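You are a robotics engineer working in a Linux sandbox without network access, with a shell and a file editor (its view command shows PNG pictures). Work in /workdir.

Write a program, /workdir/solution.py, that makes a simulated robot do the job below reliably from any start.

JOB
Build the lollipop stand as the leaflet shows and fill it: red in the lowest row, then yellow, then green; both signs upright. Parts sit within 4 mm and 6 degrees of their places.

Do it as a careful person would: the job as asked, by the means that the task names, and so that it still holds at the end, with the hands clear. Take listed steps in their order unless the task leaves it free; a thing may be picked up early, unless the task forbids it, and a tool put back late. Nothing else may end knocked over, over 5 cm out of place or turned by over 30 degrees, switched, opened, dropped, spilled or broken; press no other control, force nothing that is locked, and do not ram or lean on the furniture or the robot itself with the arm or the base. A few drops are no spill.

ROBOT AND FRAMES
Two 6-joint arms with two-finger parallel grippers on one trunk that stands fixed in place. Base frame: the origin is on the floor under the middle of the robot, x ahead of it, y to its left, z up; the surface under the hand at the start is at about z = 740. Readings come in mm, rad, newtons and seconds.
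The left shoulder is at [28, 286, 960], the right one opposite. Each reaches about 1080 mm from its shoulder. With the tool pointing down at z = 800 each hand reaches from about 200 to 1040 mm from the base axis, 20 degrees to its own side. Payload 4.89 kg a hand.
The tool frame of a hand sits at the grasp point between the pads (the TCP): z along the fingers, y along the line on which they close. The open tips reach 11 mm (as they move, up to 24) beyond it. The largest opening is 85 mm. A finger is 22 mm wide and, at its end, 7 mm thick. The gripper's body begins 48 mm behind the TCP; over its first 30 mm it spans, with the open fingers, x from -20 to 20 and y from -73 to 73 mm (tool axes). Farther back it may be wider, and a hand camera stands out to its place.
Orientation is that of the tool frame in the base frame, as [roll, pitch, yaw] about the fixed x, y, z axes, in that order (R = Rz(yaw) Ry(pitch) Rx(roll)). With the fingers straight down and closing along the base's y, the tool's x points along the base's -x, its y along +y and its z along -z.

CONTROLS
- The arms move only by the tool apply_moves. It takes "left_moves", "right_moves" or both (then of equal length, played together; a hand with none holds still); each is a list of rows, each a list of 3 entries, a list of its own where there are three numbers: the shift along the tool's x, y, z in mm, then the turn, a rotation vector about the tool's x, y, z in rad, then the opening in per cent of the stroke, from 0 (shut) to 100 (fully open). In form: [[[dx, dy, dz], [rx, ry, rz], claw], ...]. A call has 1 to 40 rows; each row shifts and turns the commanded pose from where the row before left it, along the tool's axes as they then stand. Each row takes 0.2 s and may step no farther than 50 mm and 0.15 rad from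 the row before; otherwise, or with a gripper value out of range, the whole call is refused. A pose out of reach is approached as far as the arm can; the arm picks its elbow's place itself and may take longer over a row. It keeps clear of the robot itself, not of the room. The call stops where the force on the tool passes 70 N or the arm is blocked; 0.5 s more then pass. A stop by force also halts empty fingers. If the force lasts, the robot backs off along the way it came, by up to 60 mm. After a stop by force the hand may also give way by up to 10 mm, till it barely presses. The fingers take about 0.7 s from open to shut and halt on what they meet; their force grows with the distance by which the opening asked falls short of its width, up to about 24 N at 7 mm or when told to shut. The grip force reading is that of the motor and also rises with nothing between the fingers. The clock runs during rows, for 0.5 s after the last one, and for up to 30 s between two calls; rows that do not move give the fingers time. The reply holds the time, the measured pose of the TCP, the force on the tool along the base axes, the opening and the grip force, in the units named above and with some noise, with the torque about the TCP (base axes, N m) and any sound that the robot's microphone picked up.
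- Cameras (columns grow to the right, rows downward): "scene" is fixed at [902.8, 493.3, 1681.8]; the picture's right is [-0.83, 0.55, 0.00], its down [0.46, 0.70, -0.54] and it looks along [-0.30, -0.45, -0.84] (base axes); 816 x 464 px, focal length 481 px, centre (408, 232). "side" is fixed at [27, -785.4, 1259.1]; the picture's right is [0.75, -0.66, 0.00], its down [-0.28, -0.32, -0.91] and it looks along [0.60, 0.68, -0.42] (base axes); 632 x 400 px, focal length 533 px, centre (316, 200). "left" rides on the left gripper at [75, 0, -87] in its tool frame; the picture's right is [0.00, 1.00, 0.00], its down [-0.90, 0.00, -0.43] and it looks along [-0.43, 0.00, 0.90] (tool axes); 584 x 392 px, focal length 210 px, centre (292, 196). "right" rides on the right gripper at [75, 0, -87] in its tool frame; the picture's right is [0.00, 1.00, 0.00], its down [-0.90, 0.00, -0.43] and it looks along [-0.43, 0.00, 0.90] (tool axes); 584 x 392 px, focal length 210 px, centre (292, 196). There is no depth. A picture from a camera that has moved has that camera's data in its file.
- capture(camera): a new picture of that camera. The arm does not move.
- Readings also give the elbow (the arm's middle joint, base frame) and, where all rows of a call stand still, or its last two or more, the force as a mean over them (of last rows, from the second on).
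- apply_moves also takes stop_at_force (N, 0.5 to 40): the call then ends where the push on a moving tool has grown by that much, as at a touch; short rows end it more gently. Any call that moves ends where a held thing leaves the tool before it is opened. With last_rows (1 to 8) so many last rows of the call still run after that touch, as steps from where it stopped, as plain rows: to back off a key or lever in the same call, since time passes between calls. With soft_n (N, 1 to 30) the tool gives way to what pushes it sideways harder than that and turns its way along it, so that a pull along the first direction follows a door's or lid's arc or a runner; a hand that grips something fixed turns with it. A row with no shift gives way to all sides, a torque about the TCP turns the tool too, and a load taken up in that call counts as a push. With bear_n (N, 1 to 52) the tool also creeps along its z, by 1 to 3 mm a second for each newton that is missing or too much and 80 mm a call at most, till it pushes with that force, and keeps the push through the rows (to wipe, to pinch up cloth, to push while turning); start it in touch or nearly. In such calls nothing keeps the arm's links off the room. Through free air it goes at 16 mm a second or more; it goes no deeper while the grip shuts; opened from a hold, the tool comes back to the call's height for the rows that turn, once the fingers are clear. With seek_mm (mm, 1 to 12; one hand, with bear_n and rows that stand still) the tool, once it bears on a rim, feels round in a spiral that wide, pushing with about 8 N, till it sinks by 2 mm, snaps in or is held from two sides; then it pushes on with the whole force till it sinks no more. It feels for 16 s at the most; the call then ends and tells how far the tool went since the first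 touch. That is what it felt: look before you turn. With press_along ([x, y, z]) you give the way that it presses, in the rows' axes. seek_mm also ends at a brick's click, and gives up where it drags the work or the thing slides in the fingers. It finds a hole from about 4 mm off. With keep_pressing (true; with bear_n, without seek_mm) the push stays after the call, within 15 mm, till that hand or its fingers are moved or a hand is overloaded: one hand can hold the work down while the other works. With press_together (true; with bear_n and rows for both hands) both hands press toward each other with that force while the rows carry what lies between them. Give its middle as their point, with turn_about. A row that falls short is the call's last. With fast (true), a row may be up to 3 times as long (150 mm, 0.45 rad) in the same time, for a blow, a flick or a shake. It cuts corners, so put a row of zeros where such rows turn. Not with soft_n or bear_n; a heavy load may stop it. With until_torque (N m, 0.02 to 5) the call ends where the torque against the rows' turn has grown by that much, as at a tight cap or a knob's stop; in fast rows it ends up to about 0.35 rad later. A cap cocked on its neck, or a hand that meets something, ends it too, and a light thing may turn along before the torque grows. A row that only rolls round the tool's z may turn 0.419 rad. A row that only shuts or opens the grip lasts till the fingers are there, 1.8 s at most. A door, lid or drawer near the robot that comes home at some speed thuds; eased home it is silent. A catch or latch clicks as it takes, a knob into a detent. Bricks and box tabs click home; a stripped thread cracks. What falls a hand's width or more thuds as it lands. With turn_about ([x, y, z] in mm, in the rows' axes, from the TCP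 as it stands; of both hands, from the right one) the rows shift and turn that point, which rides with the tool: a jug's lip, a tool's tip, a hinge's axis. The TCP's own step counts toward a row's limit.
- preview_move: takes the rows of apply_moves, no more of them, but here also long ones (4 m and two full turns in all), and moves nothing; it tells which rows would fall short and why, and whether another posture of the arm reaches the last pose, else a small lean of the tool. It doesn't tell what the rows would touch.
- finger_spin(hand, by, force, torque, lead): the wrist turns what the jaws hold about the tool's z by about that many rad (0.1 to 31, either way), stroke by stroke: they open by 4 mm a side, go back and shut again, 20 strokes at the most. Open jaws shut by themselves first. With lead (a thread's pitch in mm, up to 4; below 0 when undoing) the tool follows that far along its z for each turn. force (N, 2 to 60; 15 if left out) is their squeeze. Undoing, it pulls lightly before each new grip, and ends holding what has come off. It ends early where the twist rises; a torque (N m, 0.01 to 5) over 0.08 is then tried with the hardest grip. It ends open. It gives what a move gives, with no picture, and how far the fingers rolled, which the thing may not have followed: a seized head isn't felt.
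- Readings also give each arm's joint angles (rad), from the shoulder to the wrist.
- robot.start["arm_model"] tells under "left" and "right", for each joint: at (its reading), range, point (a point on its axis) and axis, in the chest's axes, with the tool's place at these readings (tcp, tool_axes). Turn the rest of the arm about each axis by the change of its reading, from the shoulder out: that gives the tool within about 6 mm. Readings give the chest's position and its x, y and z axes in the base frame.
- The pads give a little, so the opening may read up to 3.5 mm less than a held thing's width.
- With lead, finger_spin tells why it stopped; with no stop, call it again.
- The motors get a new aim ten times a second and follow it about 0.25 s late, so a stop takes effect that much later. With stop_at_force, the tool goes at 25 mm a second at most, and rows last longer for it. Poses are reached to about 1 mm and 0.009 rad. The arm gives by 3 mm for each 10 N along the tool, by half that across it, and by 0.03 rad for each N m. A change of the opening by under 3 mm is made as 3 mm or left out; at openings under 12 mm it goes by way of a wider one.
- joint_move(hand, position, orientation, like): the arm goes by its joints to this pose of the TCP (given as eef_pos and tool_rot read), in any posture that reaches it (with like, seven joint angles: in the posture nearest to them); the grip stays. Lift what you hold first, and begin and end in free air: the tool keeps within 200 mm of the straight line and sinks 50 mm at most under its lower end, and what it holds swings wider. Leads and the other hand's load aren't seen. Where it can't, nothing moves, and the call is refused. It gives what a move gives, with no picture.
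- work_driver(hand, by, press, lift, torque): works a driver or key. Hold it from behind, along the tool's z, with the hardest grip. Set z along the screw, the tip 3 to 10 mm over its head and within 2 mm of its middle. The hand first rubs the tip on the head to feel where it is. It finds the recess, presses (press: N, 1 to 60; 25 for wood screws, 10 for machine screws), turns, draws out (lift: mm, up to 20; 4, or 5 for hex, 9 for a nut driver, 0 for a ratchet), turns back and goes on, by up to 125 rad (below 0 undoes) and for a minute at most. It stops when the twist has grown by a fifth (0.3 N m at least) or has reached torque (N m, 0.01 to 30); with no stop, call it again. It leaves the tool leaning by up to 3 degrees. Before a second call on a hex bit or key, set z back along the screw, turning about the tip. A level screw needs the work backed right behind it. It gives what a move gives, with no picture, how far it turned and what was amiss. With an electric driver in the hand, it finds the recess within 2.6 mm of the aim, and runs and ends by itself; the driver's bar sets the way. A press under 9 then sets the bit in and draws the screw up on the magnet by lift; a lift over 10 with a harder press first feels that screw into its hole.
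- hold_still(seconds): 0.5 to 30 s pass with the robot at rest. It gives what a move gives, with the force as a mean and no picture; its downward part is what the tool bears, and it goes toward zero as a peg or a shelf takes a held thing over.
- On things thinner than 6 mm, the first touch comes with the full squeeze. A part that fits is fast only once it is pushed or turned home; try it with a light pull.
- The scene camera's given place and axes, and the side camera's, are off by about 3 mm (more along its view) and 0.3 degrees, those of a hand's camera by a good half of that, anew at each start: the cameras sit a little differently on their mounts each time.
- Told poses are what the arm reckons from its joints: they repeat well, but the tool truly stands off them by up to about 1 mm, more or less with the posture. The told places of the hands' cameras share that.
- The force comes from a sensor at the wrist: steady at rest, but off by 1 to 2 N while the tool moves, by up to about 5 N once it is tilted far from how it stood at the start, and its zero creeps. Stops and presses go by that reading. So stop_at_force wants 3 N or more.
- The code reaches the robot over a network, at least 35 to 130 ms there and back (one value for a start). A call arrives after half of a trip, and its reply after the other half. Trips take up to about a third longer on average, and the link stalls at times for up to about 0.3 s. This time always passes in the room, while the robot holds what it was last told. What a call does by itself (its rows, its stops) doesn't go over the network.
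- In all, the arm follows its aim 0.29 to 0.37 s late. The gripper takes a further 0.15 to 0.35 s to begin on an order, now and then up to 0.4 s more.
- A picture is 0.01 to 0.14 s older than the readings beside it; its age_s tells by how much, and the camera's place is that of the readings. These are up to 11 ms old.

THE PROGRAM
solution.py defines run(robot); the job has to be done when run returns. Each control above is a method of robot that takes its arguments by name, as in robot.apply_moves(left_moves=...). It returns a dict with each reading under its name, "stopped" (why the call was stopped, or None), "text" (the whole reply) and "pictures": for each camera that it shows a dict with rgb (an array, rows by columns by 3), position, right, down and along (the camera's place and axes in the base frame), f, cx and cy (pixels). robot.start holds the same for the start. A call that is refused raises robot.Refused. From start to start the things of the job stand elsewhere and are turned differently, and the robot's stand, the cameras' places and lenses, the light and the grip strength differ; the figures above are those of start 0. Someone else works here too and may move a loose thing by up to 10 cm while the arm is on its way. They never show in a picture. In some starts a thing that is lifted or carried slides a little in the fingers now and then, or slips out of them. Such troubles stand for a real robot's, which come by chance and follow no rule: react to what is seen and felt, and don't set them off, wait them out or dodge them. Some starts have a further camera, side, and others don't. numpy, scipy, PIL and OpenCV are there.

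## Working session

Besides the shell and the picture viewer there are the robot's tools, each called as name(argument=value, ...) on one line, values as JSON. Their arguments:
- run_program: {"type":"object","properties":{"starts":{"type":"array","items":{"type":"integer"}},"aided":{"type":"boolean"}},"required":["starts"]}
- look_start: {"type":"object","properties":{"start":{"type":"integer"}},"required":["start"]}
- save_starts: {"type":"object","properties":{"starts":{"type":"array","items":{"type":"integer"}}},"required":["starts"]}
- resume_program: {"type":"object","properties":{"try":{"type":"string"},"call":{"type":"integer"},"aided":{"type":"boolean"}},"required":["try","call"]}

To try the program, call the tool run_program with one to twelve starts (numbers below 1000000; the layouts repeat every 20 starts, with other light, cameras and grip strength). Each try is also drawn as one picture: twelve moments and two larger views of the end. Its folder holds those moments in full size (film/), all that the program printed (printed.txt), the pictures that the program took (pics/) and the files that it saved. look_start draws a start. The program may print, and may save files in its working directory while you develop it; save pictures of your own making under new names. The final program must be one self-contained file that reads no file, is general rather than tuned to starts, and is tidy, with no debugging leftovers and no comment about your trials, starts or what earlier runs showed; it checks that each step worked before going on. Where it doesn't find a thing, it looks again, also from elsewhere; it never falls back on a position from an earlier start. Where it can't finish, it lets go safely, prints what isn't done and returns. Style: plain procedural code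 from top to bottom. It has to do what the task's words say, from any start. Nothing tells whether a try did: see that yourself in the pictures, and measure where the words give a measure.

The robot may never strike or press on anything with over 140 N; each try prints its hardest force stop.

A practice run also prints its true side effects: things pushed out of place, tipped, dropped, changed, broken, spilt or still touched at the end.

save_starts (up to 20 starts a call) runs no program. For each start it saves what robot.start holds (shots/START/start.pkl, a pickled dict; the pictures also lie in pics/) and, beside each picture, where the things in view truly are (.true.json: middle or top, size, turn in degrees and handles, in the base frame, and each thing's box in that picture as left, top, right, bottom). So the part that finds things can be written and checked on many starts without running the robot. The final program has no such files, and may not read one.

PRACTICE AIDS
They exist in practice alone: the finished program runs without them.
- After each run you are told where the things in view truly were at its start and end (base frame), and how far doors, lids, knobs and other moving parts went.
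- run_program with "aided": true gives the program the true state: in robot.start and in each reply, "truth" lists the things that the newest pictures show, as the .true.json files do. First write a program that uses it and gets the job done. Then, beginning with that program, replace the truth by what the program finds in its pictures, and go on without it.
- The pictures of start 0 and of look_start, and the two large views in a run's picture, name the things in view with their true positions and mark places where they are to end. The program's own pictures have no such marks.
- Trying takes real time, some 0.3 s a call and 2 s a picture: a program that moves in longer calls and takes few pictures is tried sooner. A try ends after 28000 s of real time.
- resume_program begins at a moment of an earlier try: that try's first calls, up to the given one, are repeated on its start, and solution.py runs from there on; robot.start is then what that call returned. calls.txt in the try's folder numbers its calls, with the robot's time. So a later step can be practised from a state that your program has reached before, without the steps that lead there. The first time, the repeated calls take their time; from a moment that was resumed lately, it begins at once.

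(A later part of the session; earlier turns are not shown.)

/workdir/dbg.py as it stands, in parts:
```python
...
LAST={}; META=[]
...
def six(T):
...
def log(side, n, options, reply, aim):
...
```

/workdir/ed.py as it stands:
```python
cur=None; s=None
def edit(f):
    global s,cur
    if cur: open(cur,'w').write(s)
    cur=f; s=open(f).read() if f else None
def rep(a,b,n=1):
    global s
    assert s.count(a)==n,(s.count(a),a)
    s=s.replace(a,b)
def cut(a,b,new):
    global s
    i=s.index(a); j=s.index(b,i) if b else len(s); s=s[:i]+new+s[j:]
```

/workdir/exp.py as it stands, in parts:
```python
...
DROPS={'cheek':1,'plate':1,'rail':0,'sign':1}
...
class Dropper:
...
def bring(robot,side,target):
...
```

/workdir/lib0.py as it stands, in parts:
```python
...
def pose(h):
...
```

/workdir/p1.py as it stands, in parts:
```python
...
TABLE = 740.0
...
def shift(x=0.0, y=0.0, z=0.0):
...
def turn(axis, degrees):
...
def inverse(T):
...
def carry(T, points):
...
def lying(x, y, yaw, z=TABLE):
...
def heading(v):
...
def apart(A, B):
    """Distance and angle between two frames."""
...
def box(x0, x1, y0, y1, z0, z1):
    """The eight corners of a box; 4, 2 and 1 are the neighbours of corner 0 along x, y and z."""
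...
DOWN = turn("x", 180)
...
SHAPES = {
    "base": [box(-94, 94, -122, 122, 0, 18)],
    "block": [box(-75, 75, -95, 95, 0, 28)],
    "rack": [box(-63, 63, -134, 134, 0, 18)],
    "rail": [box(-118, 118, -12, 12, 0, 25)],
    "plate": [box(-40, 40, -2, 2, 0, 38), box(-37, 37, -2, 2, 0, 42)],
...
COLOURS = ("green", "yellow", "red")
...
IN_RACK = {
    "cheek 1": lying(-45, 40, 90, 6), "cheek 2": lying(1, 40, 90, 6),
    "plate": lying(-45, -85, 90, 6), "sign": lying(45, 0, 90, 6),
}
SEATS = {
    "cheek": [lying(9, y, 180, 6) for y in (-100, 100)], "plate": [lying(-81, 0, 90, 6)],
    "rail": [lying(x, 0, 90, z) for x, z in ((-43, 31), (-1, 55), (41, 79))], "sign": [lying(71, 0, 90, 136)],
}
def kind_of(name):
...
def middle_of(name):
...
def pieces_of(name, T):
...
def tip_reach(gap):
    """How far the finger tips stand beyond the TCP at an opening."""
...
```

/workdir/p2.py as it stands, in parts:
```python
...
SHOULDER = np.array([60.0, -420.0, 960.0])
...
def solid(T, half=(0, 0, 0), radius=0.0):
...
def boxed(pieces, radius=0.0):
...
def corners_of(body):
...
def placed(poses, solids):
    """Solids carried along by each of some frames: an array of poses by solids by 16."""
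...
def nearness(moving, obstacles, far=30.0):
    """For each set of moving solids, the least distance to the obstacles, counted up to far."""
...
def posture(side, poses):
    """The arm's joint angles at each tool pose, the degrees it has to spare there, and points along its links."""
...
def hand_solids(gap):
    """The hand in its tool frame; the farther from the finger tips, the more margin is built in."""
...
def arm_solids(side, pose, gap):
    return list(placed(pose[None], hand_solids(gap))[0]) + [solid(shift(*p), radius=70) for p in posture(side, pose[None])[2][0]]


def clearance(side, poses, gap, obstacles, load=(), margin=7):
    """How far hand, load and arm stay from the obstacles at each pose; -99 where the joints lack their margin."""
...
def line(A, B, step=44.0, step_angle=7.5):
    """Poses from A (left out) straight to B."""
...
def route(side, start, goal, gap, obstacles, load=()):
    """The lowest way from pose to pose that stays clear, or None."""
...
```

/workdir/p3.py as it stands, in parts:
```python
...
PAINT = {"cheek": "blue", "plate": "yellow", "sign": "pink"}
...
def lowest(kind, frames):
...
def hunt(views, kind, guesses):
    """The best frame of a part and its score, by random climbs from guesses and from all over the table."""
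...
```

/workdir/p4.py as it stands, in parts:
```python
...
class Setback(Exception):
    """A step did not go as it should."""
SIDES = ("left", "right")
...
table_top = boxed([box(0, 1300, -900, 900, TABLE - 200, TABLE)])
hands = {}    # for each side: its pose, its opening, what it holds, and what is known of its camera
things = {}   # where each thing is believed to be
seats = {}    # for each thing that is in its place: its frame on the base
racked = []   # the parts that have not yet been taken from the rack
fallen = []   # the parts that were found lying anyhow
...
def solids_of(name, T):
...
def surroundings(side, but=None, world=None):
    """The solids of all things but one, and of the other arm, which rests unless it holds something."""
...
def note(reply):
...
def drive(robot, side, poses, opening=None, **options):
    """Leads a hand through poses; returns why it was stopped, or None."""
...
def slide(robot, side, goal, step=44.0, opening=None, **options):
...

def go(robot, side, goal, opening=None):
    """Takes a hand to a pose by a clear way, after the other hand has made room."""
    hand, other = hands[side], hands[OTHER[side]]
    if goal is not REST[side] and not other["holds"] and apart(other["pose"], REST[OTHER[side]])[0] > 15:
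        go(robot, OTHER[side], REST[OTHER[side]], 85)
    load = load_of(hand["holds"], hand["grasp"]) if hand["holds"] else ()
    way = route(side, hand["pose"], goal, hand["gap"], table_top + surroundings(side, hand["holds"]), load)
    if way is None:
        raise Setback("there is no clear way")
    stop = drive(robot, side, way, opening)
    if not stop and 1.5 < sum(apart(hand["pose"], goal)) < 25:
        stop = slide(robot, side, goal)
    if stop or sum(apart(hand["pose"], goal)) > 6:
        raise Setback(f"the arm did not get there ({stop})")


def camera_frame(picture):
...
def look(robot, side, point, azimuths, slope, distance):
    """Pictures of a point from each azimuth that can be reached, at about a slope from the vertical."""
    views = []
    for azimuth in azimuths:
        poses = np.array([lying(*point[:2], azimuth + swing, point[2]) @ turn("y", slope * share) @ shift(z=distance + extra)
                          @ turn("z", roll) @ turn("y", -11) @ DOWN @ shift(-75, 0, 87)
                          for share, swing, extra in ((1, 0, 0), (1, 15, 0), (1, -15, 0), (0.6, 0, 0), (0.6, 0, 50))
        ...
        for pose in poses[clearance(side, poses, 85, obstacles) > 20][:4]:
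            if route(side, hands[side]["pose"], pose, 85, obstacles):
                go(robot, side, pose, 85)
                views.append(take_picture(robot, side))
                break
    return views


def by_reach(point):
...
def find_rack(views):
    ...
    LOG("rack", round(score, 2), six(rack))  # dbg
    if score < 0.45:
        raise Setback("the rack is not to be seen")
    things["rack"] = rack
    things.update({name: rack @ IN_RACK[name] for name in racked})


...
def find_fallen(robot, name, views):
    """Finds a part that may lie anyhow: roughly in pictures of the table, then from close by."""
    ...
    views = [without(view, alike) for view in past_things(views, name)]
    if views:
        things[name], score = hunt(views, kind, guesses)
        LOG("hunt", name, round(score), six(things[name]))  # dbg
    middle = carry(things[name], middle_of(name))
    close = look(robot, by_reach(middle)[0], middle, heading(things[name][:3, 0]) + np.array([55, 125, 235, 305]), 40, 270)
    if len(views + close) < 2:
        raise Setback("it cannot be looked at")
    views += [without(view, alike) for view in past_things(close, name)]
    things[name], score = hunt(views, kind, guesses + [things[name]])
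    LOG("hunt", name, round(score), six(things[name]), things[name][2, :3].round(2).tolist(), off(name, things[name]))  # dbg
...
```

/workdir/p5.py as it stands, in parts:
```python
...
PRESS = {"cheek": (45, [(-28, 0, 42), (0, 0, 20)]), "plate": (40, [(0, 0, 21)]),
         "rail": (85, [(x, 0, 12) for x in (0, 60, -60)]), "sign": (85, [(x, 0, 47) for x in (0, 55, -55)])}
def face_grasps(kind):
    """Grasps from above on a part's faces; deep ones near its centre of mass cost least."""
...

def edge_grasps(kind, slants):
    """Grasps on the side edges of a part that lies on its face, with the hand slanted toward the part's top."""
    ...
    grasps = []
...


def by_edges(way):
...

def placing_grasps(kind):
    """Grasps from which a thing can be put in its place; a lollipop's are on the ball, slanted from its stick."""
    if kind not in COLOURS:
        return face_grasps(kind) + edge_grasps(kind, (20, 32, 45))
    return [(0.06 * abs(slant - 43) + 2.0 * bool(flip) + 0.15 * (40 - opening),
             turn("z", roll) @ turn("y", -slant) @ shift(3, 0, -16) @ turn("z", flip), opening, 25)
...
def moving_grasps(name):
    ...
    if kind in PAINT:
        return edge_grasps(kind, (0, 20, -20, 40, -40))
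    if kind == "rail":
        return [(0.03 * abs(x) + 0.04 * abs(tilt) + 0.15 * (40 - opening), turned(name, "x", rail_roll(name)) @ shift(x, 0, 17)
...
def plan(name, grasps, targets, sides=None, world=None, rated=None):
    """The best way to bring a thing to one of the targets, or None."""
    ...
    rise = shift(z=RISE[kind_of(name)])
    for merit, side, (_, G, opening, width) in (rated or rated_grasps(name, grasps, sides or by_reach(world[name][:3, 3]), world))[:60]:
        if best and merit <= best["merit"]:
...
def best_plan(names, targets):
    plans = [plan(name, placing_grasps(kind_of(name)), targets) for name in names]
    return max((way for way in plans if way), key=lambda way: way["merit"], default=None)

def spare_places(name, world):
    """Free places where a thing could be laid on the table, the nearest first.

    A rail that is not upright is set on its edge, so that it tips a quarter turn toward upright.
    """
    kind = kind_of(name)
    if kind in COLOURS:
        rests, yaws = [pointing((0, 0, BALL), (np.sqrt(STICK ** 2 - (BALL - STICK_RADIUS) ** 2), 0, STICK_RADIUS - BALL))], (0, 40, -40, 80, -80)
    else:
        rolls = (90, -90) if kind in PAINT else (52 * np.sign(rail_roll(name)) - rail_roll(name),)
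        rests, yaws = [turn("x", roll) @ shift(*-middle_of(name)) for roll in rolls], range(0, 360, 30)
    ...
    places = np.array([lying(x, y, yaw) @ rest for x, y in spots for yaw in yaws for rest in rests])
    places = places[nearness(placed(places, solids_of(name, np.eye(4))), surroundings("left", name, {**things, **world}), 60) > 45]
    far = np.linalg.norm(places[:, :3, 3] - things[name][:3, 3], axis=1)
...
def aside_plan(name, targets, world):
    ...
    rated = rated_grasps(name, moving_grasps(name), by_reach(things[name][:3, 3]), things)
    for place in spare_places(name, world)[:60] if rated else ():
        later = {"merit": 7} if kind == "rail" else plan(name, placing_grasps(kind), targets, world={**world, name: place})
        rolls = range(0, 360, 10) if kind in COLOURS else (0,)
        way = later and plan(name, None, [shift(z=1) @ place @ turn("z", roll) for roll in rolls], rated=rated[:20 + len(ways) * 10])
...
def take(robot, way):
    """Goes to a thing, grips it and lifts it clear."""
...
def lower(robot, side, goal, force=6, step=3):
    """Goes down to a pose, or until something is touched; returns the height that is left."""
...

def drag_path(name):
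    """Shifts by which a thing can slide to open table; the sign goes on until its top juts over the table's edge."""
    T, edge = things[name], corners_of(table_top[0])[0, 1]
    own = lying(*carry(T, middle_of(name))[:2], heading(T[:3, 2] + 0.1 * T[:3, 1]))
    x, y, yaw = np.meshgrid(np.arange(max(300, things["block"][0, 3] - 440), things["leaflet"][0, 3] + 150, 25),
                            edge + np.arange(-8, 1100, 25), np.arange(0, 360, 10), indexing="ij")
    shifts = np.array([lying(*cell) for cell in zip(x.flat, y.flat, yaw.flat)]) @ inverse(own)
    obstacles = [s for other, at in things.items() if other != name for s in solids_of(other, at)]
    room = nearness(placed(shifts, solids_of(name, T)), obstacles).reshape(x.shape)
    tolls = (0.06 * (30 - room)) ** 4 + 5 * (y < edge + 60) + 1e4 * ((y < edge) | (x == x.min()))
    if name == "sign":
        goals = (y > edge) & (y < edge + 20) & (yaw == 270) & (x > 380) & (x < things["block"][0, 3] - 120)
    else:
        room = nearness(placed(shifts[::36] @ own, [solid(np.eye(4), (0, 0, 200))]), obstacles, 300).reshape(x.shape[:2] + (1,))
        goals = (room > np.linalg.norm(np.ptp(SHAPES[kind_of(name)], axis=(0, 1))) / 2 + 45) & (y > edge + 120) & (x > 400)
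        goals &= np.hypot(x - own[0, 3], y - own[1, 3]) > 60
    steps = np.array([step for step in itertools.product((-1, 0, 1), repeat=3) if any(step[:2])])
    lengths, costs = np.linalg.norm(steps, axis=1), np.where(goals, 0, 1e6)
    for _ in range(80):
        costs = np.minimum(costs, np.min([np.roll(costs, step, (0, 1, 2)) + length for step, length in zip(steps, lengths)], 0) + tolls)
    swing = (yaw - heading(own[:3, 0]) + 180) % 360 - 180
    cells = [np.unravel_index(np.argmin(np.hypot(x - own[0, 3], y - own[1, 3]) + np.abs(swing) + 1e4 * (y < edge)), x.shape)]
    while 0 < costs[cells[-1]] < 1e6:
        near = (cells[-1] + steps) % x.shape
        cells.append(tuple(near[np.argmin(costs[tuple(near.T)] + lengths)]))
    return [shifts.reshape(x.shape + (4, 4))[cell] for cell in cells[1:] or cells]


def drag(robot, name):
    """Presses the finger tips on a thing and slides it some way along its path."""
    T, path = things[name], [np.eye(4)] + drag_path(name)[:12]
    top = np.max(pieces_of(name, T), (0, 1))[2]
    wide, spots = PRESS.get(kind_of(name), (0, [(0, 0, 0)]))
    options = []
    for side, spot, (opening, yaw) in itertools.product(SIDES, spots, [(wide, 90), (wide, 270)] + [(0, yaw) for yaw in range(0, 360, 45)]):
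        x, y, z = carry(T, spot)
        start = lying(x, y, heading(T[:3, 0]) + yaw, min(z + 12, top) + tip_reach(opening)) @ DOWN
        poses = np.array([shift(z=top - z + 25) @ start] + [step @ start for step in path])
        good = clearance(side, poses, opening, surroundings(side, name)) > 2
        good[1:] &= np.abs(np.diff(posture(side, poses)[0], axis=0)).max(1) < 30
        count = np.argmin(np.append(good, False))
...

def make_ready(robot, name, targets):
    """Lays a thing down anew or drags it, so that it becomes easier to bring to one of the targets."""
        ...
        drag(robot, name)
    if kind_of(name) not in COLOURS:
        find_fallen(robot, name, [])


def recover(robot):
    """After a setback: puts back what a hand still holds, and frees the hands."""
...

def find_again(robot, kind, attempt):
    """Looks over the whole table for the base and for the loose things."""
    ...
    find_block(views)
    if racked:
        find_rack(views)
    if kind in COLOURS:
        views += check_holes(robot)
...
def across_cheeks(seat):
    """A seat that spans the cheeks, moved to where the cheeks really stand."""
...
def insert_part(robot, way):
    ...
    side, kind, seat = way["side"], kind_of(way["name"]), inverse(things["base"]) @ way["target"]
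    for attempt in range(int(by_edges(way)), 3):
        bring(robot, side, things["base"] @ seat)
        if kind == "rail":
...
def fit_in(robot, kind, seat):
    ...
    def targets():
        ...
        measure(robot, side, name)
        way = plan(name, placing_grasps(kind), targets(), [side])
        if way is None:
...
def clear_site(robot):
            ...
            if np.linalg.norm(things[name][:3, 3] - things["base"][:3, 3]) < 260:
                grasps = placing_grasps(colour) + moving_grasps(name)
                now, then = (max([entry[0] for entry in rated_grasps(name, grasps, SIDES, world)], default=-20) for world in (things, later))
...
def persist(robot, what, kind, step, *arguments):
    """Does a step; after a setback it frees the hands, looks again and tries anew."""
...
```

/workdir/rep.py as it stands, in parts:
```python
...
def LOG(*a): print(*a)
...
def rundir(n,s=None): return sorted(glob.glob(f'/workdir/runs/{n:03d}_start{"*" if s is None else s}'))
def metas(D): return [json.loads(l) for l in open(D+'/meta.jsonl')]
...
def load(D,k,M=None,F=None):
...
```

View /workdir/runs/025_start11/film.png

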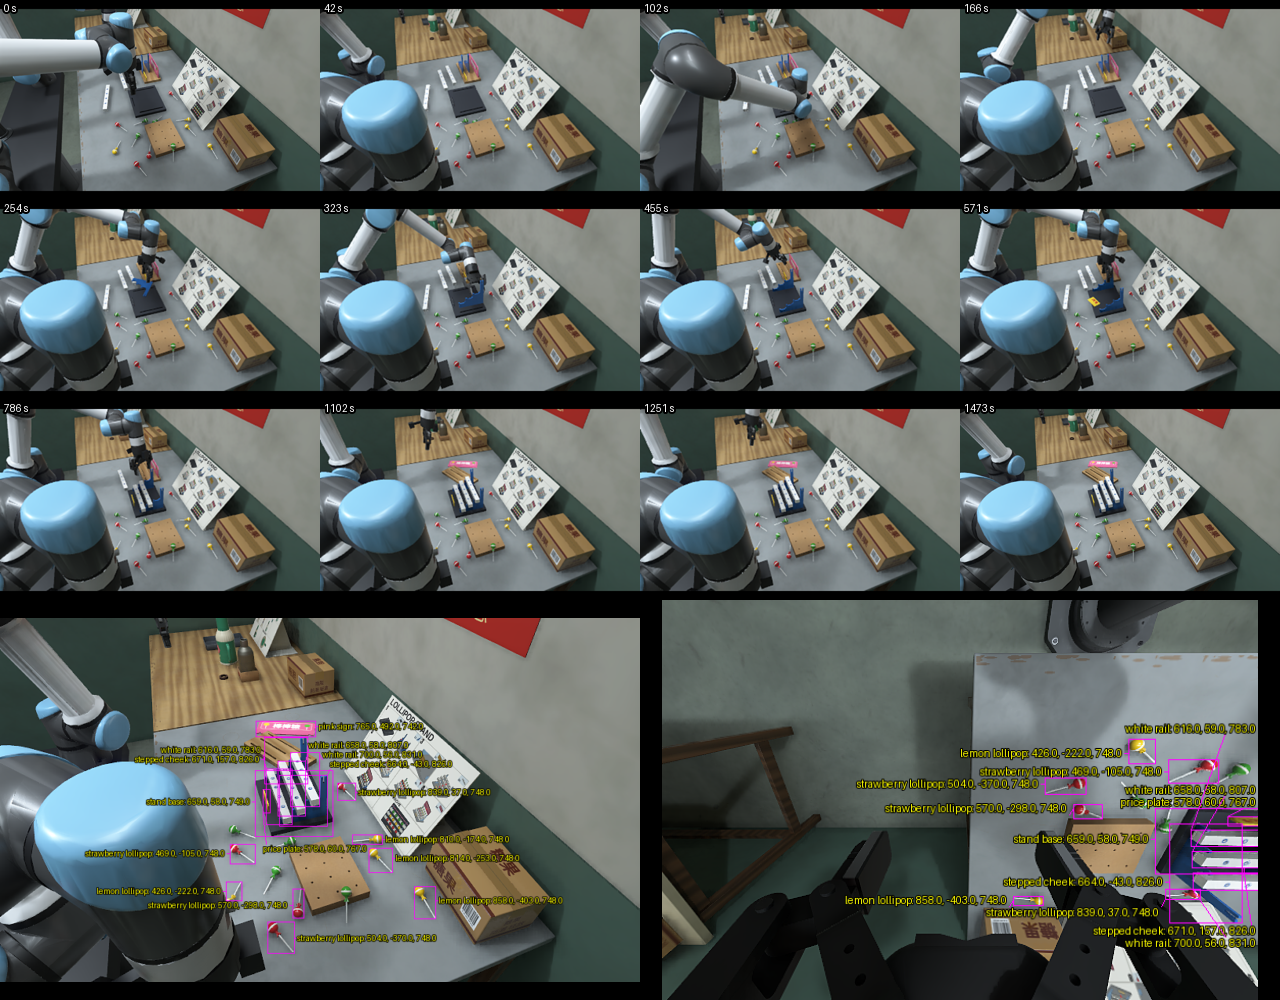

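```bash
cd /workdir; ls runs/025_start13 | head; sed -n 127p runs/025_start13/calls.txt | cut -c1-600; sed -n 401p runs/025_start11/calls.txt | cut -c1-400; grep -h -c 'did not get there' runs/02[2345]*/printed.txt | tr '\n' ' '; python - <<'EOF'
exec(open('/workdir/rep.py').read())
import re
for D,n in (('025_start13',127),('025_start11',401)):
    L=open(f'/workdir/runs/{D}/log.txt').read().split('\n')
    i=[k for k,l in enumerate(L) if l.startswith(f'   .{n} ')][0]
    print([l[:60] for l in L[i-16:i] if ' l t' in l][-1:])
    M=metas('/workdir/runs/'+D)
    ml=[m for m in M if m['n']<n and m['side']=='left'][-1]; print(ml['who'],six(np.array(ml['tool'])))
    mr=[m for m in M if m['n']<n and m['side']=='right'][-1]; print(mr['who'],six(np.array(mr['tool'])))
EOF
```

```text
calls.txt
film
film.png
log.txt
meta.jsonl
pics
printed.txt
solution.py
127 311.8 s apply_moves
401 880.0 s apply_moves
0 0 0 0 0 0 0 0 0 0 0 0 2 0 0 0 0 0 1 0 7 0 ['   .118 l t297 n12  at[ 679.6 -130.1  879.5] err[-0.1 -0.5 -']
look<measure [ 590.2 -131.9  919.6  105.2  117.8  -25.9]
look<see_held [ 658.6  -79.7 1077.1  140.1   91.1  -25.7]
['   .400 l t885 n1  at[ 730.1   55.3 1006.4] err[ 0.2 -0.2 -0']
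insert_part<fit_in [ 730.9   54.8 1006.3  128.9  125.5    0.2]
look<see_held [ 635.4   59.7 1017.8  177.1   -3.1  -31.4]
```

```bash
cd /workdir && sed -n '/^# -* finding a part that lies anyhow/,/^# -* finding lollipops/p' p3.py
```

```text
# ---------------------------------------------------------------- finding a part that lies anyhow

PAINT = {"cheek": "blue", "plate": "yellow", "sign": "pink"}


def scattered(frames, kind, shifts, turns, chance):
    """The frames, each shifted and turned about the part's middle at random."""
    changes, sizes = np.tile(np.eye(4), (len(frames), 1, 1)), chance.normal(size=(2, len(frames), 3)) * (chance.random((2, len(frames), 3)) < 0.6)
    changes[:, :3, :3] = Rotation.from_rotvec(sizes[0] * turns, degrees=True).as_matrix()
    changes[:, :3, 3] = middle_of(kind) - changes[:, :3, :3] @ middle_of(kind) + sizes[1] * shifts
    return frames @ changes


def lowest(kind, frames):
    return (np.vstack(SHAPES[kind]) @ frames[:, 2, :3].T).min(0) + frames[:, 2, 3]


def likely_frames(views, kind, chance, count=15000):
    """Frames from which to begin the search for a part: where its colour shows, or for a rail, a light bar."""
    if kind == "rail":
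        return np.array([shift(z=z - 25) @ T for z in (25, 37, 55, 80, 105)
                         for _, T in search(views, rim_probes("white", 118, 12, z, 25), range(0, 180, 3), cell=4, count=4)])
    levels = np.array([3, 12, 22, 32, 45, 60, 80, 100, 130, 160, 200])
    maps = [plan_map(views, kind, TABLE + z, WORK_AREA, 4) for z in levels]
    weights = np.array([cv2.blur(share * seen / (seen + 0.7), (3, 3)) for share, seen in maps], float) ** 8 + 1e-30
    k, i, j = np.unravel_index(chance.choice(weights.size, count, p=weights.ravel() / weights.sum()), weights.shape)
    attitudes = chance.uniform(-180, 180, (count, 3))
    attitudes[::3, :2], attitudes[1::3, 1] = 0, 0
    attitudes[1::3, 0] = np.copysign(90, attitudes[1::3, 0])
    frames = np.tile(np.eye(4), (count, 1, 1))
    frames[:, :3, :3] = Rotation.from_euler("xyz", attitudes, degrees=True).as_matrix()
    within = middle_of(kind) + chance.uniform(-0.45, 0.45, (count, 3)) * np.ptp(np.vstack(SHAPES[kind]), axis=0)
    frames[:, :3, 3] = np.c_[WORK_AREA[0] + 4 * i, WORK_AREA[2] + 4 * j, TABLE + levels[k]] - (frames[:, :3, :3] @ within[..., None])[..., 0]
    frames[:, 2, 3] += np.where(lowest(kind, frames) < TABLE + 28, TABLE + chance.choice([0, 0, 6, 18], count) - lowest(kind, frames), 0)
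    return frames


def cover_scores(views, kind, frames, count):
    """For each frame of a flat part: the pixels within it that have its colour, less those that have not."""
    corners, size = np.array(SHAPES[kind]), np.ptp(SHAPES[kind], axis=(0, 1))
    points = corners.min((0, 1)) * [1, 0, 0] + (np.arange(count)[:, None] * [0.754878, 0, 0.56984]) % 1 * size
    points = points[((points[:, None] >= corners[:, 0]) & (points[:, None] <= corners[:, 7])).all(2).any(1)]
    points, total = points @ frames[:, :3, :3].transpose(0, 2, 1) + frames[:, None, :3, 3], 0
    for view in views:
        pixels, seen = sighted(view, points)
        rays = points.mean(1) - view["at"][:3, 3]
        scale = view["f"] ** 2 / np.maximum((rays ** 2).sum(1), 1e4) * (np.abs((unit(rays) * frames[:, :3, 1]).sum(1)) + 0.06)
        total = total + scale * (seen * (2 * sample(channel(view, kind), pixels) - 1)).sum(1)
    return total * size[0] * size[2] / count / len(views)


def bar_scores(views, frames):
    """For each frame of a rail: in how many hundredths of its rim its top is lighter than what lies around it."""
    rims = np.array([[(x, y * (12 + gap), 25) for x in range(-110, 111, 20) for y in (-1, 1)]
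                     + [(x * (118 + gap), y, 25) for x in (-1, 1) for y in (-8, -3, 3, 8)] for gap in (-3.5, 3.5)])
    points, total, count = rims[:, None] @ frames[:, :3, :3].transpose(0, 2, 1) + frames[:, None, :3, 3], 0, 0.5
    for view in views:
        pixels, seen = sighted(view, points)
        inside, outside = sample(channel(view, "white"), pixels)
        total, count = total + seen.all(0) * np.clip((inside - outside) / 25, -1, 1), count + seen.all(0)
    return 100 * (total / count).mean(1)


def hunt(views, kind, guesses):
    """The best frame of a part and its score, by random climbs from guesses and from all over the table."""
    def rate(frames, count):
        scores = bar_scores(views, frames) if kind == "rail" else cover_scores(views, kind, frames, count)
        return scores - 10 * np.maximum(TABLE - 3 - lowest(kind, frames), 0)

    chance = np.random.default_rng(len(views))
    frames = np.vstack([np.reshape(guesses, (-1, 4, 4)), likely_frames(views, kind, chance)])
    scores = rate(frames, 40) + 1e4 * (np.arange(len(frames)) < len(guesses))
    turns = np.array([0, 0.5, 0.5]) if kind == "rail" else 60 / np.linalg.norm(middle_of(kind) + [30, 0, 0])
    for step in (14, 13, 12, 11, 10, 9, 8, 7, 6, 5, 4, 3, 3, 2, 2, 1.5, 1):
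        kept, count = frames[np.argsort(-scores)[:int(step ** 2 / 2) + 2]], int(700 / step)
        frames = np.vstack([kept, scattered(np.tile(kept, (200000 // count // len(kept), 1, 1)), kind, 0.7 * step, turns * step, chance)])
        scores = rate(frames, count).reshape(-1, len(kept))
        frames, scores = frames.reshape(-1, len(kept), 4, 4)[scores.argmax(0), np.arange(len(kept))], scores.max(0)
    return frames[scores.argmax()], scores.max()


def print_upward(views, kind, T):
    """A sign's frame, turned if need be so that its print lies in the upper part."""
    def paint_below(T):
        half, _, height = np.max(SHAPES[kind], (0, 1))
        share, seen = shown(views, "is " + PAINT[kind], carry(T, [(x * half, 0, z * height) for x in np.linspace(-0.6, 0.6, 30) for z in (0.24, 0.28, 0.32)]))
        return np.where(seen, share, 0.85).mean()

    LOG("print", [round(float(paint_below(U)), 2) for U in (T, T @ turned(kind, "y", 180))])  # dbg
    return max((T, T @ turned(kind, "y", 180)), key=paint_below)


# ---------------------------------------------------------------- finding lollipops
```

```bash
cd /workdir && cat > e1.py <<'EOF'
exec(open('ed.py').read())
edit('p2.py')
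rep('''    return list(placed(pose[None], hand_solids(gap))[0]) + [solid(shift(*p), radius=70) for p in posture(side, pose[None])[2][0]]
''','''    points = posture(side, pose[None])[2][0]
    elbow = points[5] + 2 * (points[5] - points[6])
    upper = [solid(shift(*p), radius=100) for p in np.linspace(elbow, points[5], 3)]
    return list(placed(pose[None], hand_solids(gap))[0]) + [solid(shift(*p), radius=80) for p in points] + upper
''')
edit('p3.py')
rep('def hunt(views, kind, guesses):','def hunt(views, kind, guesses, stand):')
rep('''        return scores - 10 * np.maximum(TABLE - 3 - lowest(kind, frames), 0)
''','''        heights = lowest(kind, frames) - TABLE
        floating = (heights > 32) & (np.linalg.norm(frames[:, :2, 3] - stand[:2, 3], axis=1) > 200)
        return scores - 10 * np.maximum(-3 - heights, 0) - 0.7 * floating * np.abs(scores)
''')
edit('p4.py')
rep('def go(robot, side, goal, opening=None):\n    """Takes a hand to a pose by a clear way, after the other hand has made room."""','def go(robot, side, goal, opening=None, insist=True):\n    """Takes a hand to a pose by a clear way, after the other hand has made room; returns whether it got there."""')
rep('''    if stop or sum(apart(hand["pose"], goal)) > 6:
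        raise Setback(f"the arm did not get there ({stop})")
''','''    there = sum(apart(hand["pose"], goal)) < 6
    if stop or insist and not there:
        raise Setback(f"the arm did not get there ({stop or 'out of reach'})")
    return there
''')
rep('''            if route(side, hands[side]["pose"], pose, 85, obstacles):
                go(robot, side, pose, 85)
                views''','''            if route(side, hands[side]["pose"], pose, 85, obstacles) and go(robot, side, pose, 85, insist=False):
                views''')
rep('''    if views:
        things[name], score = hunt(views, kind, guesses)
        LOG("hunt", name, round(score), six(things[name]))  # dbg
''','''    things[name], score = hunt(views, kind, guesses + [things[name]] * (name in things) if name in things else guesses, things["base"])
    LOG("hunt", name, round(score), six(things[name]))  # dbg
''')
rep('''hunt(views, kind, guesses + [things[name]] * (name in things) if name in things else guesses, things["base"])''','''hunt(views, kind, guesses + [things.get(name, guesses[0])], things["base"])''')
rep('''    if len(views + close) < 2:
        raise Setback("it cannot be looked at")
''','')
rep('hunt(views, kind, guesses + [things[name]])','hunt(views, kind, guesses + [things[name]], things["base"])')
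edit('p5.py')
cut('def edge_grasps(','def edge_grasps(','''def rim_grasps(kind, tilts):
    """Grasps on a flat part's faces from anywhere around its rim, tilted from above by any of some angles."""
    (x0, _, _), (x1, half, z1) = np.min(SHAPES[kind], (0, 1)), np.max(SHAPES[kind], (0, 1))
    spots = [(x, 0, z) for x in np.linspace(x0 + 11, x1 - 11, int(x1 / 14)) for z in np.linspace(14, z1 - 14, int(z1 / 19))]
    spots = [spot for spot in spots if any((spot >= piece[0]).all() and (spot <= piece[7]).all() for piece in SHAPES[kind])]
    centre = np.mean(spots, 0)
    grasps = [(7 + 0.07 * np.linalg.norm(spot - centre) + 0.01 * abs(tilt), shift(*spot) @ turn("z", flip) @ turn("y", tilt) @ DOWN @ shift(z=-14), 20, 2 * half)
              for spot in spots for tilt in tilts for flip in (0, 180)]
    rooms = nearness(placed(np.array([grasp[1] for grasp in grasps]), hand_solids(20)), boxed(SHAPES[kind]))
    return [grasp for grasp, room in zip(grasps, rooms) if room > 4]


''')
rep('''def placing_grasps(kind):
    """Grasps from which a thing can be put in its place; a lollipop's are on the ball, slanted from its stick."""
    if kind not in COLOURS:
        return face_grasps(kind) + edge_grasps(kind, (20, 32, 45))
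''','''def placing_grasps(name):
    """Grasps from which a thing can be put in its place; a lollipop's are on the ball, slanted from its stick."""
    kind = kind_of(name)
    if kind not in COLOURS:
        reach = {"cheek": 60, "sign": 100}.get(kind) if name in fallen else None
        return face_grasps(kind) + edge_grasps(kind, (20, 32, 45)) + (rim_grasps(kind, range(-reach, reach + 1, 20)) if reach else [])
''')
rep("        return edge_grasps(kind, (0, 20, -20, 40, -40))\n","        return edge_grasps(kind, (0, 20, -20, 40, -40)) + rim_grasps(kind, range(-180, 180, 20))\n")
rep("placing_grasps(kind_of(name))","placing_grasps(name)")
rep('''by_reach(world[name][:3, 3]), world))[:60]:''','''by_reach(world[name][:3, 3]), world))[:200 if name in fallen else 60]:''')
rep('''    A rail that is not upright is set on its edge, so that it tips a quarter turn toward upright.
    """
    kind = kind_of(name)
''','''    A rail that is not upright is set on its edge, so that it tips a quarter turn toward upright;
    a flat part that is held by its faces is set on its edge, so that it tips over flat.
    """
    kind, margin = kind_of(name), 100 if tipping else 45
''')
rep("def spare_places(name, world):","def spare_places(name, world, tipping):")
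rep("rolls = (90, -90) if kind in PAINT else","rolls = ((30, -30, 150, -150) if tipping else (90, -90)) if kind in PAINT else")
rep('''{**things, **world}), 60) > 45]''','''{**things, **world}), 120) > margin]''')
rep('''    for place in spare_places(name, world)[:60] if rated else ():
        later = {"merit": 7} if kind == "rail" else plan(name, placing_grasps(kind), targets, world={**world, name: place})
''','''    tipping = bool(rated) and kind in PAINT and rated[0][2][3] < 10
    for place in spare_places(name, world, tipping)[:60] if rated else ():
        later = {"merit": 7} if kind == "rail" or tipping else plan(name, placing_grasps(name), targets, world={**world, name: place})
''')
rep("grasps = placing_grasps(colour) + moving","grasps = placing_grasps(name) + moving")
rep("way = plan(name, placing_grasps(kind), targets(), [side])","way = plan(name, placing_grasps(name), targets(), [side])")
cut('def drag_path(','def make_ready(','''def drag_path(name):
    """Shifts by which a thing can slide to open table; the sign goes on until its top juts over the table's edge.

    What leans or lies on something is only drawn off it, without a turn.
    """
    T, edge = things[name], corners_of(table_top[0])[0, 1]
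    corners = np.vstack(pieces_of(name, T))
    own = lying(*carry(T, middle_of(name))[:2], heading(T[:3, 2] + 0.1 * T[:3, 1]))
    flat = kind_of(name) not in PAINT or corners[:, 2].max() < TABLE + 14
    local = carry(inverse(own), corners)
    footprint = boxed([carry(own, box(*np.ravel([local.min(0)[:2], local.max(0)[:2]], "F"), -300, 300))])
    x, y, yaw = np.meshgrid(np.arange(max(275, things["block"][0, 3] - 440), things["leaflet"][0, 3] + 150, 25), edge + np.arange(-8, 1150, 25),
                            np.arange(0, 360, 10) if flat else [heading(own[:3, 0])], indexing="ij")
    cells = np.array([lying(*cell) for cell in zip(x.flat, y.flat, yaw.flat)])
    obstacles = [s for other, at in things.items() if other != name for s in solids_of(other, at)]
    room = nearness(placed(cells @ inverse(own), footprint), obstacles).reshape(x.shape)
    cramped = np.hypot(x - SHOULDER[0], np.abs(y) + SHOULDER[1]) < 290
    tolls = (0.06 * (30 - np.maximum(room, 0))) ** 4 + 3 * np.maximum(-room, 0) + 5 * (y < edge + 60) + 50 * cramped + 1e4 * ((y < edge) | (x == x.min()))
    if not flat:
        goals = (room > 29) & (y > edge + 120) & (np.hypot(x - own[0, 3], y - own[1, 3]) > 40)
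    elif name == "sign":
        goals = (y > edge) & (y < edge + 20) & (yaw == 270) & (x > 380) & (x < things["block"][0, 3] - 120)
    else:
        room = nearness(placed(cells[::36], [solid(np.eye(4), (0, 0, 200))]), obstacles, 300).reshape(x.shape[:2] + (1,))
        goals = (room > np.linalg.norm(np.ptp(SHAPES[kind_of(name)], axis=(0, 1))) / 2 + 45) & (y > edge + 120) & (x > 400)
        goals &= np.hypot(x - own[0, 3], y - own[1, 3]) > 60
    steps = np.array([step for step in itertools.product((-1, 0, 1), repeat=3) if any(step[:2])])
    lengths, costs = np.linalg.norm(steps, axis=1), np.where(goals, 0, 1e6)
    for _ in range(80):
        costs = np.minimum(costs, np.min([np.roll(costs, step, (0, 1, 2)) + length for step, length in zip(steps, lengths)], 0) + tolls)
    swing = (yaw - heading(own[:3, 0]) + 180) % 360 - 180
    path = [np.unravel_index(np.argmin(np.hypot(x - own[0, 3], y - own[1, 3]) + np.abs(swing) + 1e4 * (y < edge)), x.shape)]
    while 0 < costs[path[-1]] < 1e6:
        near = (path[-1] + steps) % x.shape
        path.append(tuple(near[np.argmin(costs[tuple(near.T)] + lengths)]))
    return [cells.reshape(x.shape + (4, 4))[cell] @ inverse(own) for cell in path[1:] or path]


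def drag(robot, name):
    """Presses the finger tips on a thing and slides it some way along its path."""
    T, path = things[name], [np.eye(4)] + drag_path(name)[:16]
    top = np.max(pieces_of(name, T), (0, 1))[2]
    wide, spots = PRESS.get(kind_of(name), (0, [(0, 0, 0)]))
    options = []
    for side, spot, lean, (opening, yaw) in itertools.product(SIDES, spots, (0, 20, -20), [(wide, 90), (wide, 270)] + [(0, yaw) for yaw in range(0, 360, 45)]):
        x, y, z = carry(T, spot)
        start = lying(x, y, heading(T[:3, 0]) + yaw, min(z + 12, top) + 4 * abs(lean) / 20) @ turn("y", lean) @ DOWN @ shift(z=-tip_reach(opening))
        poses = np.array([shift(z=top - z + 25) @ start] + [step @ start for step in path])
        good = clearance(side, poses, opening, surroundings(side, name)) > 2
        good[1:] &= np.abs(np.diff(posture(side, poses)[0], axis=0)).max(1) < 30
        count = np.argmin(np.append(good, False))
        merit = min(count, 8) + 0.1 * count + 4 * (opening == wide) - 0.1 * spots.index(spot) - 0.03 * abs(lean) - 99 * (count < 3)
        options.append((merit, side, opening, poses[:count]))
    merit, side, opening, poses = max(options, key=lambda option: option[0])
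    LOG("drag", name, side, opening, len(poses), len(path), six(path[len(poses) - 2] @ T @ shift(*middle_of(name))))  # dbg
    if merit < 0:
        raise Setback("no grasp is free")
    hand = hands[side]
    go(robot, side, poses[0], opening)
    height = lower(robot, side, shift(z=-25) @ poses[1], 4) - 25
    drive(robot, side, [shift(z=height) @ T for A, B in zip(poses[1:], poses[2:]) for T in line(A, B, 12)],
          bear_n=7, press_along=(-hand["pose"][2, :3]).tolist())
    things[name] = path[len(poses) - 2] @ T
    if slide(robot, side, shift(z=60) @ hand["pose"], 12):
        slide(robot, side, shift(z=45) @ hand["pose"], 12)


''')
rep('''        find_fallen(robot, name, [])
''','''        find_again(robot, kind_of(name), 0)
''')
rep('''    if kind_of(name) not in COLOURS:
        find_again''','''    find_again''')
rep('''    for attempt in range(int(by_edges(way)), 3):
''','''    askew = hands[side]["taken_from"][2, 2] < 0.98 or abs(way["grasp"][0, 3]) > 45
    for attempt in range(int(askew), 3):
''')
edit(None)
EOF
python e1.py && grep -n "make_ready" p5.py && cat > res.py <<'EOF'

# ---- practice harness: takes up the program's state from an earlier run
def restore(robot, D, k):
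    import glob,os
    M=[json.loads(l) for l in open('/workdir/runs/'+D+'/meta.jsonl')]; m=M[k]
    for side in SIDES: hands[side]={"opening":85.0,"holds":None,"width":0.0,"engaged":False}
    things.update({a:np.array(b) for a,b in m['things'].items()})
    seats.update({a:inverse(things['base'])@things[a] for a in m['seats']})
    racked[:]=[n for n in IN_RACK if n not in seats]
    table_top[:]=boxed([box(0,1300,things['block'][1,3]-331,900,TABLE-200,TABLE)])
    F=sorted([f for f in glob.glob('/workdir/runs/'+D+'/pics/*.json') if not os.path.basename(f).startswith('000')],key=lambda f:int(os.path.basename(f).split('_')[0]))
    for side in SIDES:
        j=max(i for i,x in enumerate(M) if x['side']==side); told=camera_frame(json.load(open(F[j])))
        hands[side].update(tint=np.float32(M[j]['tint']),correction=inverse(told)@np.array(M[j]['at']),mount=inverse(np.array(M[j]['tool']))@told)
    note(robot.hold_still(seconds=0.5)); LAST['n']=m['n']+1
    return m
EOF
python - <<'EOF'
exec(open('/workdir/rep.py').read())
for D in rundir(24):
    M=metas(D); k=[i for i,m in enumerate(M) if m['holds']=='sign'][0]
    while 'check_holes' not in M[k]['who']: k-=1
    print(D,k,M[k]['n'],len(M[k]['seats']), open(D+'/calls.txt').read().split('\n')[M[k]['n']-1])
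EOF
```

```text
319:def make_ready(robot, name, targets):
486:            make_ready(robot, names[0], targets())
/workdir/runs/024_start10 185 781 18 781 1615.3 s capture
/workdir/runs/024_start4 162 656 18 656 1269.3 s capture
/workdir/runs/024_start7 173 757 18 757 1497.4 s capture
/workdir/runs/024_start9 144 599 18 599 1204.9 s capture
```

```bash
cd /workdir && sed -n '/^def rack_probes/,/^# --/p' p3.py && cat > exs.py <<'EOF'

# ---- practice harness: resumes before the sign and lets it fall
AT={1615:('024_start10',185),1269:('024_start4',162),1497:('024_start7',173),1204:('024_start9',144)}
def run(robot):
    D,k=min(AT.items(),key=lambda e:abs(e[0]-robot.start['time']))[1]
    restore(robot,D,k); robot=Dropper(robot); robot.rng=np.random.default_rng()
    try:
        persist(robot, "the sign", "sign", fit_in, "sign", across_cheeks(SEATS["sign"][0]))
        print('sign done')
    except Setback as t: print('not done',t)
EOF
./build.sh p1.py p2.py p3.py dbg.py p4.py p5.py exp.py res.py exs.py
cat > lf.sh <<'EOF'
#!/bin/bash
# lf.sh rundir : only the recovery story
./lg.sh $1 | grep -v '^\(base\|fit\|pre\|held\|rings\|swing\|hole\|stands\|site\|cal\|rack\|edge\|left\|doubt\|print\)' | grep -v '^hunt [a-z 0-9]* \[[^]]*\]$' | cut -c1-150
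EOF
chmod +x lf.sh
```

```text
def rack_probes(names):
    marks = {"cheek": ("is blue", ((25, (-62, -20, 20, 62)), (65, (-62, -25)), (140, (-62,)))),
             "plate": ("is yellow", ((34, (-34, 0, 34)),)),
             "sign": ("is pink", ((88, (-100, -50, 0, 50, 100)), (22, (-110, 110))))}
    probes = rim_probes("is wood", 63, 134, 18, 1.0, 9)[::3]
    for name in names:
        colour, levels = marks[kind_of(name)]
        for z, spots in levels:
            probes += [(colour, z + 6, carry(IN_RACK[name], [(x, 0, 0)])[:, :2], None, 1.0) for x in spots]
    return probes


# ---------------------------------------------------------------- fitting outlines and dots
```

resume_program(try="024_start9", call=599, aided=true)

```text
start 9: the program crashed; ended at 1206 s after 1 calls; force stops 0; side effects: none; picture: runs/026_start9/film.png
truly, at the start (base frame, mm): stand base middle [600.0, 85.0, 749.0], turned -90.0 degrees; stepped cheek middle [683.0, 433.0, 826.0], turned -106.0 degrees; stepped cheek middle [638.0, 446.0, 826.0], turned -106.0 degrees; price plate middle [604.0, 325.0, 767.0], turned -106.0 degrees; pink sign middle [714.0, 383.0, 793.0], turned -106.0 degrees; white rail middle [523.0, 404.0, 752.0], turned 85.0 degrees; strawberry lollipop middle [427.0, -57.0, 748.0], turned -122.0 degrees; strawberry lollipop middle [730.0, -199.0, 748.0], turned 86.0 degrees; strawberry lollipop middle [769.0, -343.0, 748.0], turned 179.0 degrees; strawberry lollipop middle [348.0, -183.0, 748.0], turned -91.0 degrees; white rail middle [336.0, 278.0, 752.0], turned 136.0 degrees; lemon lollipop middle [381.0, -94.0, 748.0], turned 149.0 degrees; lemon lollipop middle [409.0, 84.0, 748.0], turned -145.0 degrees; lemon lollipop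 middle [524.0, -87.0, 748.0], turned 116.0 degrees; lemon lollipop middle [747.0, 167.0, 748.0], turned -57.0 degrees; white rail middle [862.0, 360.0, 752.0], turned 90.0 degrees
truly, at the end (base frame, mm): stand base middle [600.0, 85.0, 749.0], turned -90.0 degrees; stepped cheek middle [610.0, 185.0, 826.0], turned 0.0 degrees; stepped cheek middle [609.0, -15.0, 826.0], turned 0.0 degrees; price plate middle [519.0, 84.0, 767.0], turned -90.0 degrees; pink sign middle [714.0, 383.0, 793.0], turned -106.0 degrees; white rail middle [558.0, 84.0, 783.0], turned 90.0 degrees; strawberry lollipop middle [559.0, 16.0, 821.0], turned 74.0 degrees; strawberry lollipop middle [556.0, 108.0, 821.0], turned 103.0 degrees; strawberry lollipop middle [560.0, 63.0, 821.0], turned 75.0 degrees; strawberry lollipop middle [556.0, 155.0, 821.0], turned 45.0 degrees; white rail middle [642.0, 84.0, 831.0], turned 90.0 degrees; lemon lollipop middle [598.0, 64.0, 845.0], turned 75.0 degrees; lemon lollipop middle [597.0, 18.0, 845.0], turned 75.0 degrees; lemon lollipop middle [600.0, 156.0, 845.0], turned 103.0 degrees; lemon lollipop middle [598.0, 109.0, 845.0], turned 45.0 degrees; white rail middle [600.0, 85.0, 807.0], turned 90.0 degrees
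Traceback (most recent call last):
  File "solution.py", line 2020, in run
    restore(robot,D,k); robot=Dropper(robot); robot.rng=np.random.default_rng()
                              ~~~~~~~^^^^^^^
  File "solution.py", line 1978, in __init__
    def __init__(s,r): s.r=r; s.start=r.start; s.rng=np.random.default_rng(int(abs(r.start['pictures']['scene']['position'][0])*10))
                                                                                   ~~~~~~~~~~~~~~~~~~~^^^^^^^^^
KeyError: 'scene'
```

```bash
cd /workdir && cat > e1.py <<'EOF'
exec(open('ed.py').read())
edit('exp.py')
rep("int(abs(r.start['pictures']['scene']['position'][0])*10))",")")
edit('p4.py')
rep('''    if score < 0.45:
        raise Setback("the rack is not to be seen")
    things["rack"] = rack
    things.update({name: rack @ IN_RACK[name] for name in racked})
''','''    if score > 0.45:
        things["rack"] = rack
        things.update({name: rack @ IN_RACK[name] for name in racked})
    elif racked:
        raise Setback("the rack is not to be seen")
''')
edit('p5.py')
rep('''    if racked:
        find_rack(views)
''','''    find_rack(views)
''')
edit(None)
EOF
python e1.py; cat > exs.py <<'EOF'

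# ---- practice harness: resumes before the sign and lets it fall
AT={1615:('024_start10',185),1269:('024_start4',162),1497:('024_start7',173),1204:('024_start9',144)}
def run(robot):
    D,k=min(AT.items(),key=lambda e:abs(e[0]-robot.start['time']))[1]
    restore(robot,D,k); robot=Dropper(robot); home=things['sign']; seat=across_cheeks(SEATS["sign"][0])
    try:
        for trial in range(4):
            if trial:
                del seats['sign']; fallen.clear()
                way=plan('sign',face_grasps('sign'),[shift(z=10)@home@turn('z',f) for f in (0,180)])
                try:
                    take(robot,way); _bring(robot,way['side'],shift(z=-10)@way['target']); DROPS['sign']=1
                    bring(robot,way['side'],things['base']@seat)
                except Setback as t: LOG('!!!!!',t)
                recover(robot); find_again(robot,'sign',1)
            persist(robot, "the sign", "sign", fit_in, "sign", seat)
            print('sign done',trial,len(seats))
    except Setback as t: print('not done',t)
EOF
./build.sh p1.py p2.py p3.py dbg.py p4.py p5.py exp.py res.py exs.py
```

```text
(no output)
```

resume_program(try="024_start9", call=599, aided=true)

```text
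start 9: the program ran to its end; ended at 2249 s after 477 calls; force stops 0; side effects: none; picture: runs/027_start9/film.png
truly, at the start (base frame, mm): stand base middle [600.0, 85.0, 749.0], turned -90.0 degrees; stepped cheek middle [683.0, 433.0, 826.0], turned -106.0 degrees; stepped cheek middle [638.0, 446.0, 826.0], turned -106.0 degrees; price plate middle [604.0, 325.0, 767.0], turned -106.0 degrees; pink sign middle [714.0, 383.0, 793.0], turned -106.0 degrees; white rail middle [523.0, 404.0, 752.0], turned 85.0 degrees; strawberry lollipop middle [427.0, -57.0, 748.0], turned -122.0 degrees; strawberry lollipop middle [730.0, -199.0, 748.0], turned 86.0 degrees; strawberry lollipop middle [769.0, -343.0, 748.0], turned 179.0 degrees; strawberry lollipop middle [348.0, -183.0, 748.0], turned -91.0 degrees; white rail middle [336.0, 278.0, 752.0], turned 136.0 degrees; lemon lollipop middle [381.0, -94.0, 748.0], turned 149.0 degrees; lemon lollipop middle [409.0, 84.0, 748.0], turned -145.0 degrees; lemon lollipop middle [524.0, -87.0, 748.0], turned 116.0 degrees; lemon lollipop middle [747.0, 167.0, 748.0], turned -57.0 degrees; white rail middle [862.0, 360.0, 752.0], turned 90.0 degrees
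truly, at the end (base frame, mm): stand base middle [600.0, 85.0, 749.0], turned -90.0 degrees; stepped cheek middle [610.0, 185.0, 826.0], turned 0.0 degrees; stepped cheek middle [609.0, -15.0, 826.0], turned 0.0 degrees; price plate middle [519.0, 84.0, 767.0], turned -90.0 degrees; pink sign middle [666.0, 398.0, 760.0], turned 75.0 degrees; white rail middle [558.0, 85.0, 783.0], turned 90.0 degrees; strawberry lollipop middle [560.0, 17.0, 821.0], turned 75.0 degrees; strawberry lollipop middle [556.0, 110.0, 821.0], turned 103.0 degrees; strawberry lollipop middle [560.0, 64.0, 821.0], turned 75.0 degrees; strawberry lollipop middle [556.0, 156.0, 821.0], turned 45.0 degrees; white rail middle [642.0, 85.0, 831.0], turned 90.0 degrees; lemon lollipop middle [598.0, 65.0, 845.0], turned 75.0 degrees; lemon lollipop middle [598.0, 19.0, 845.0], turned 75.0 degrees; lemon lollipop middle [600.0, 157.0, 845.0], turned 104.0 degrees; lemon lollipop middle [598.0, 111.0, 845.0], turned 45.0 degrees; white rail middle [600.0, 85.0, 807.0], turned 90.0 degrees
the sign: it slipped out of the fingers
sign done 0 19
sign done 1 19
sign done 2 19
not done there is no clear way
```

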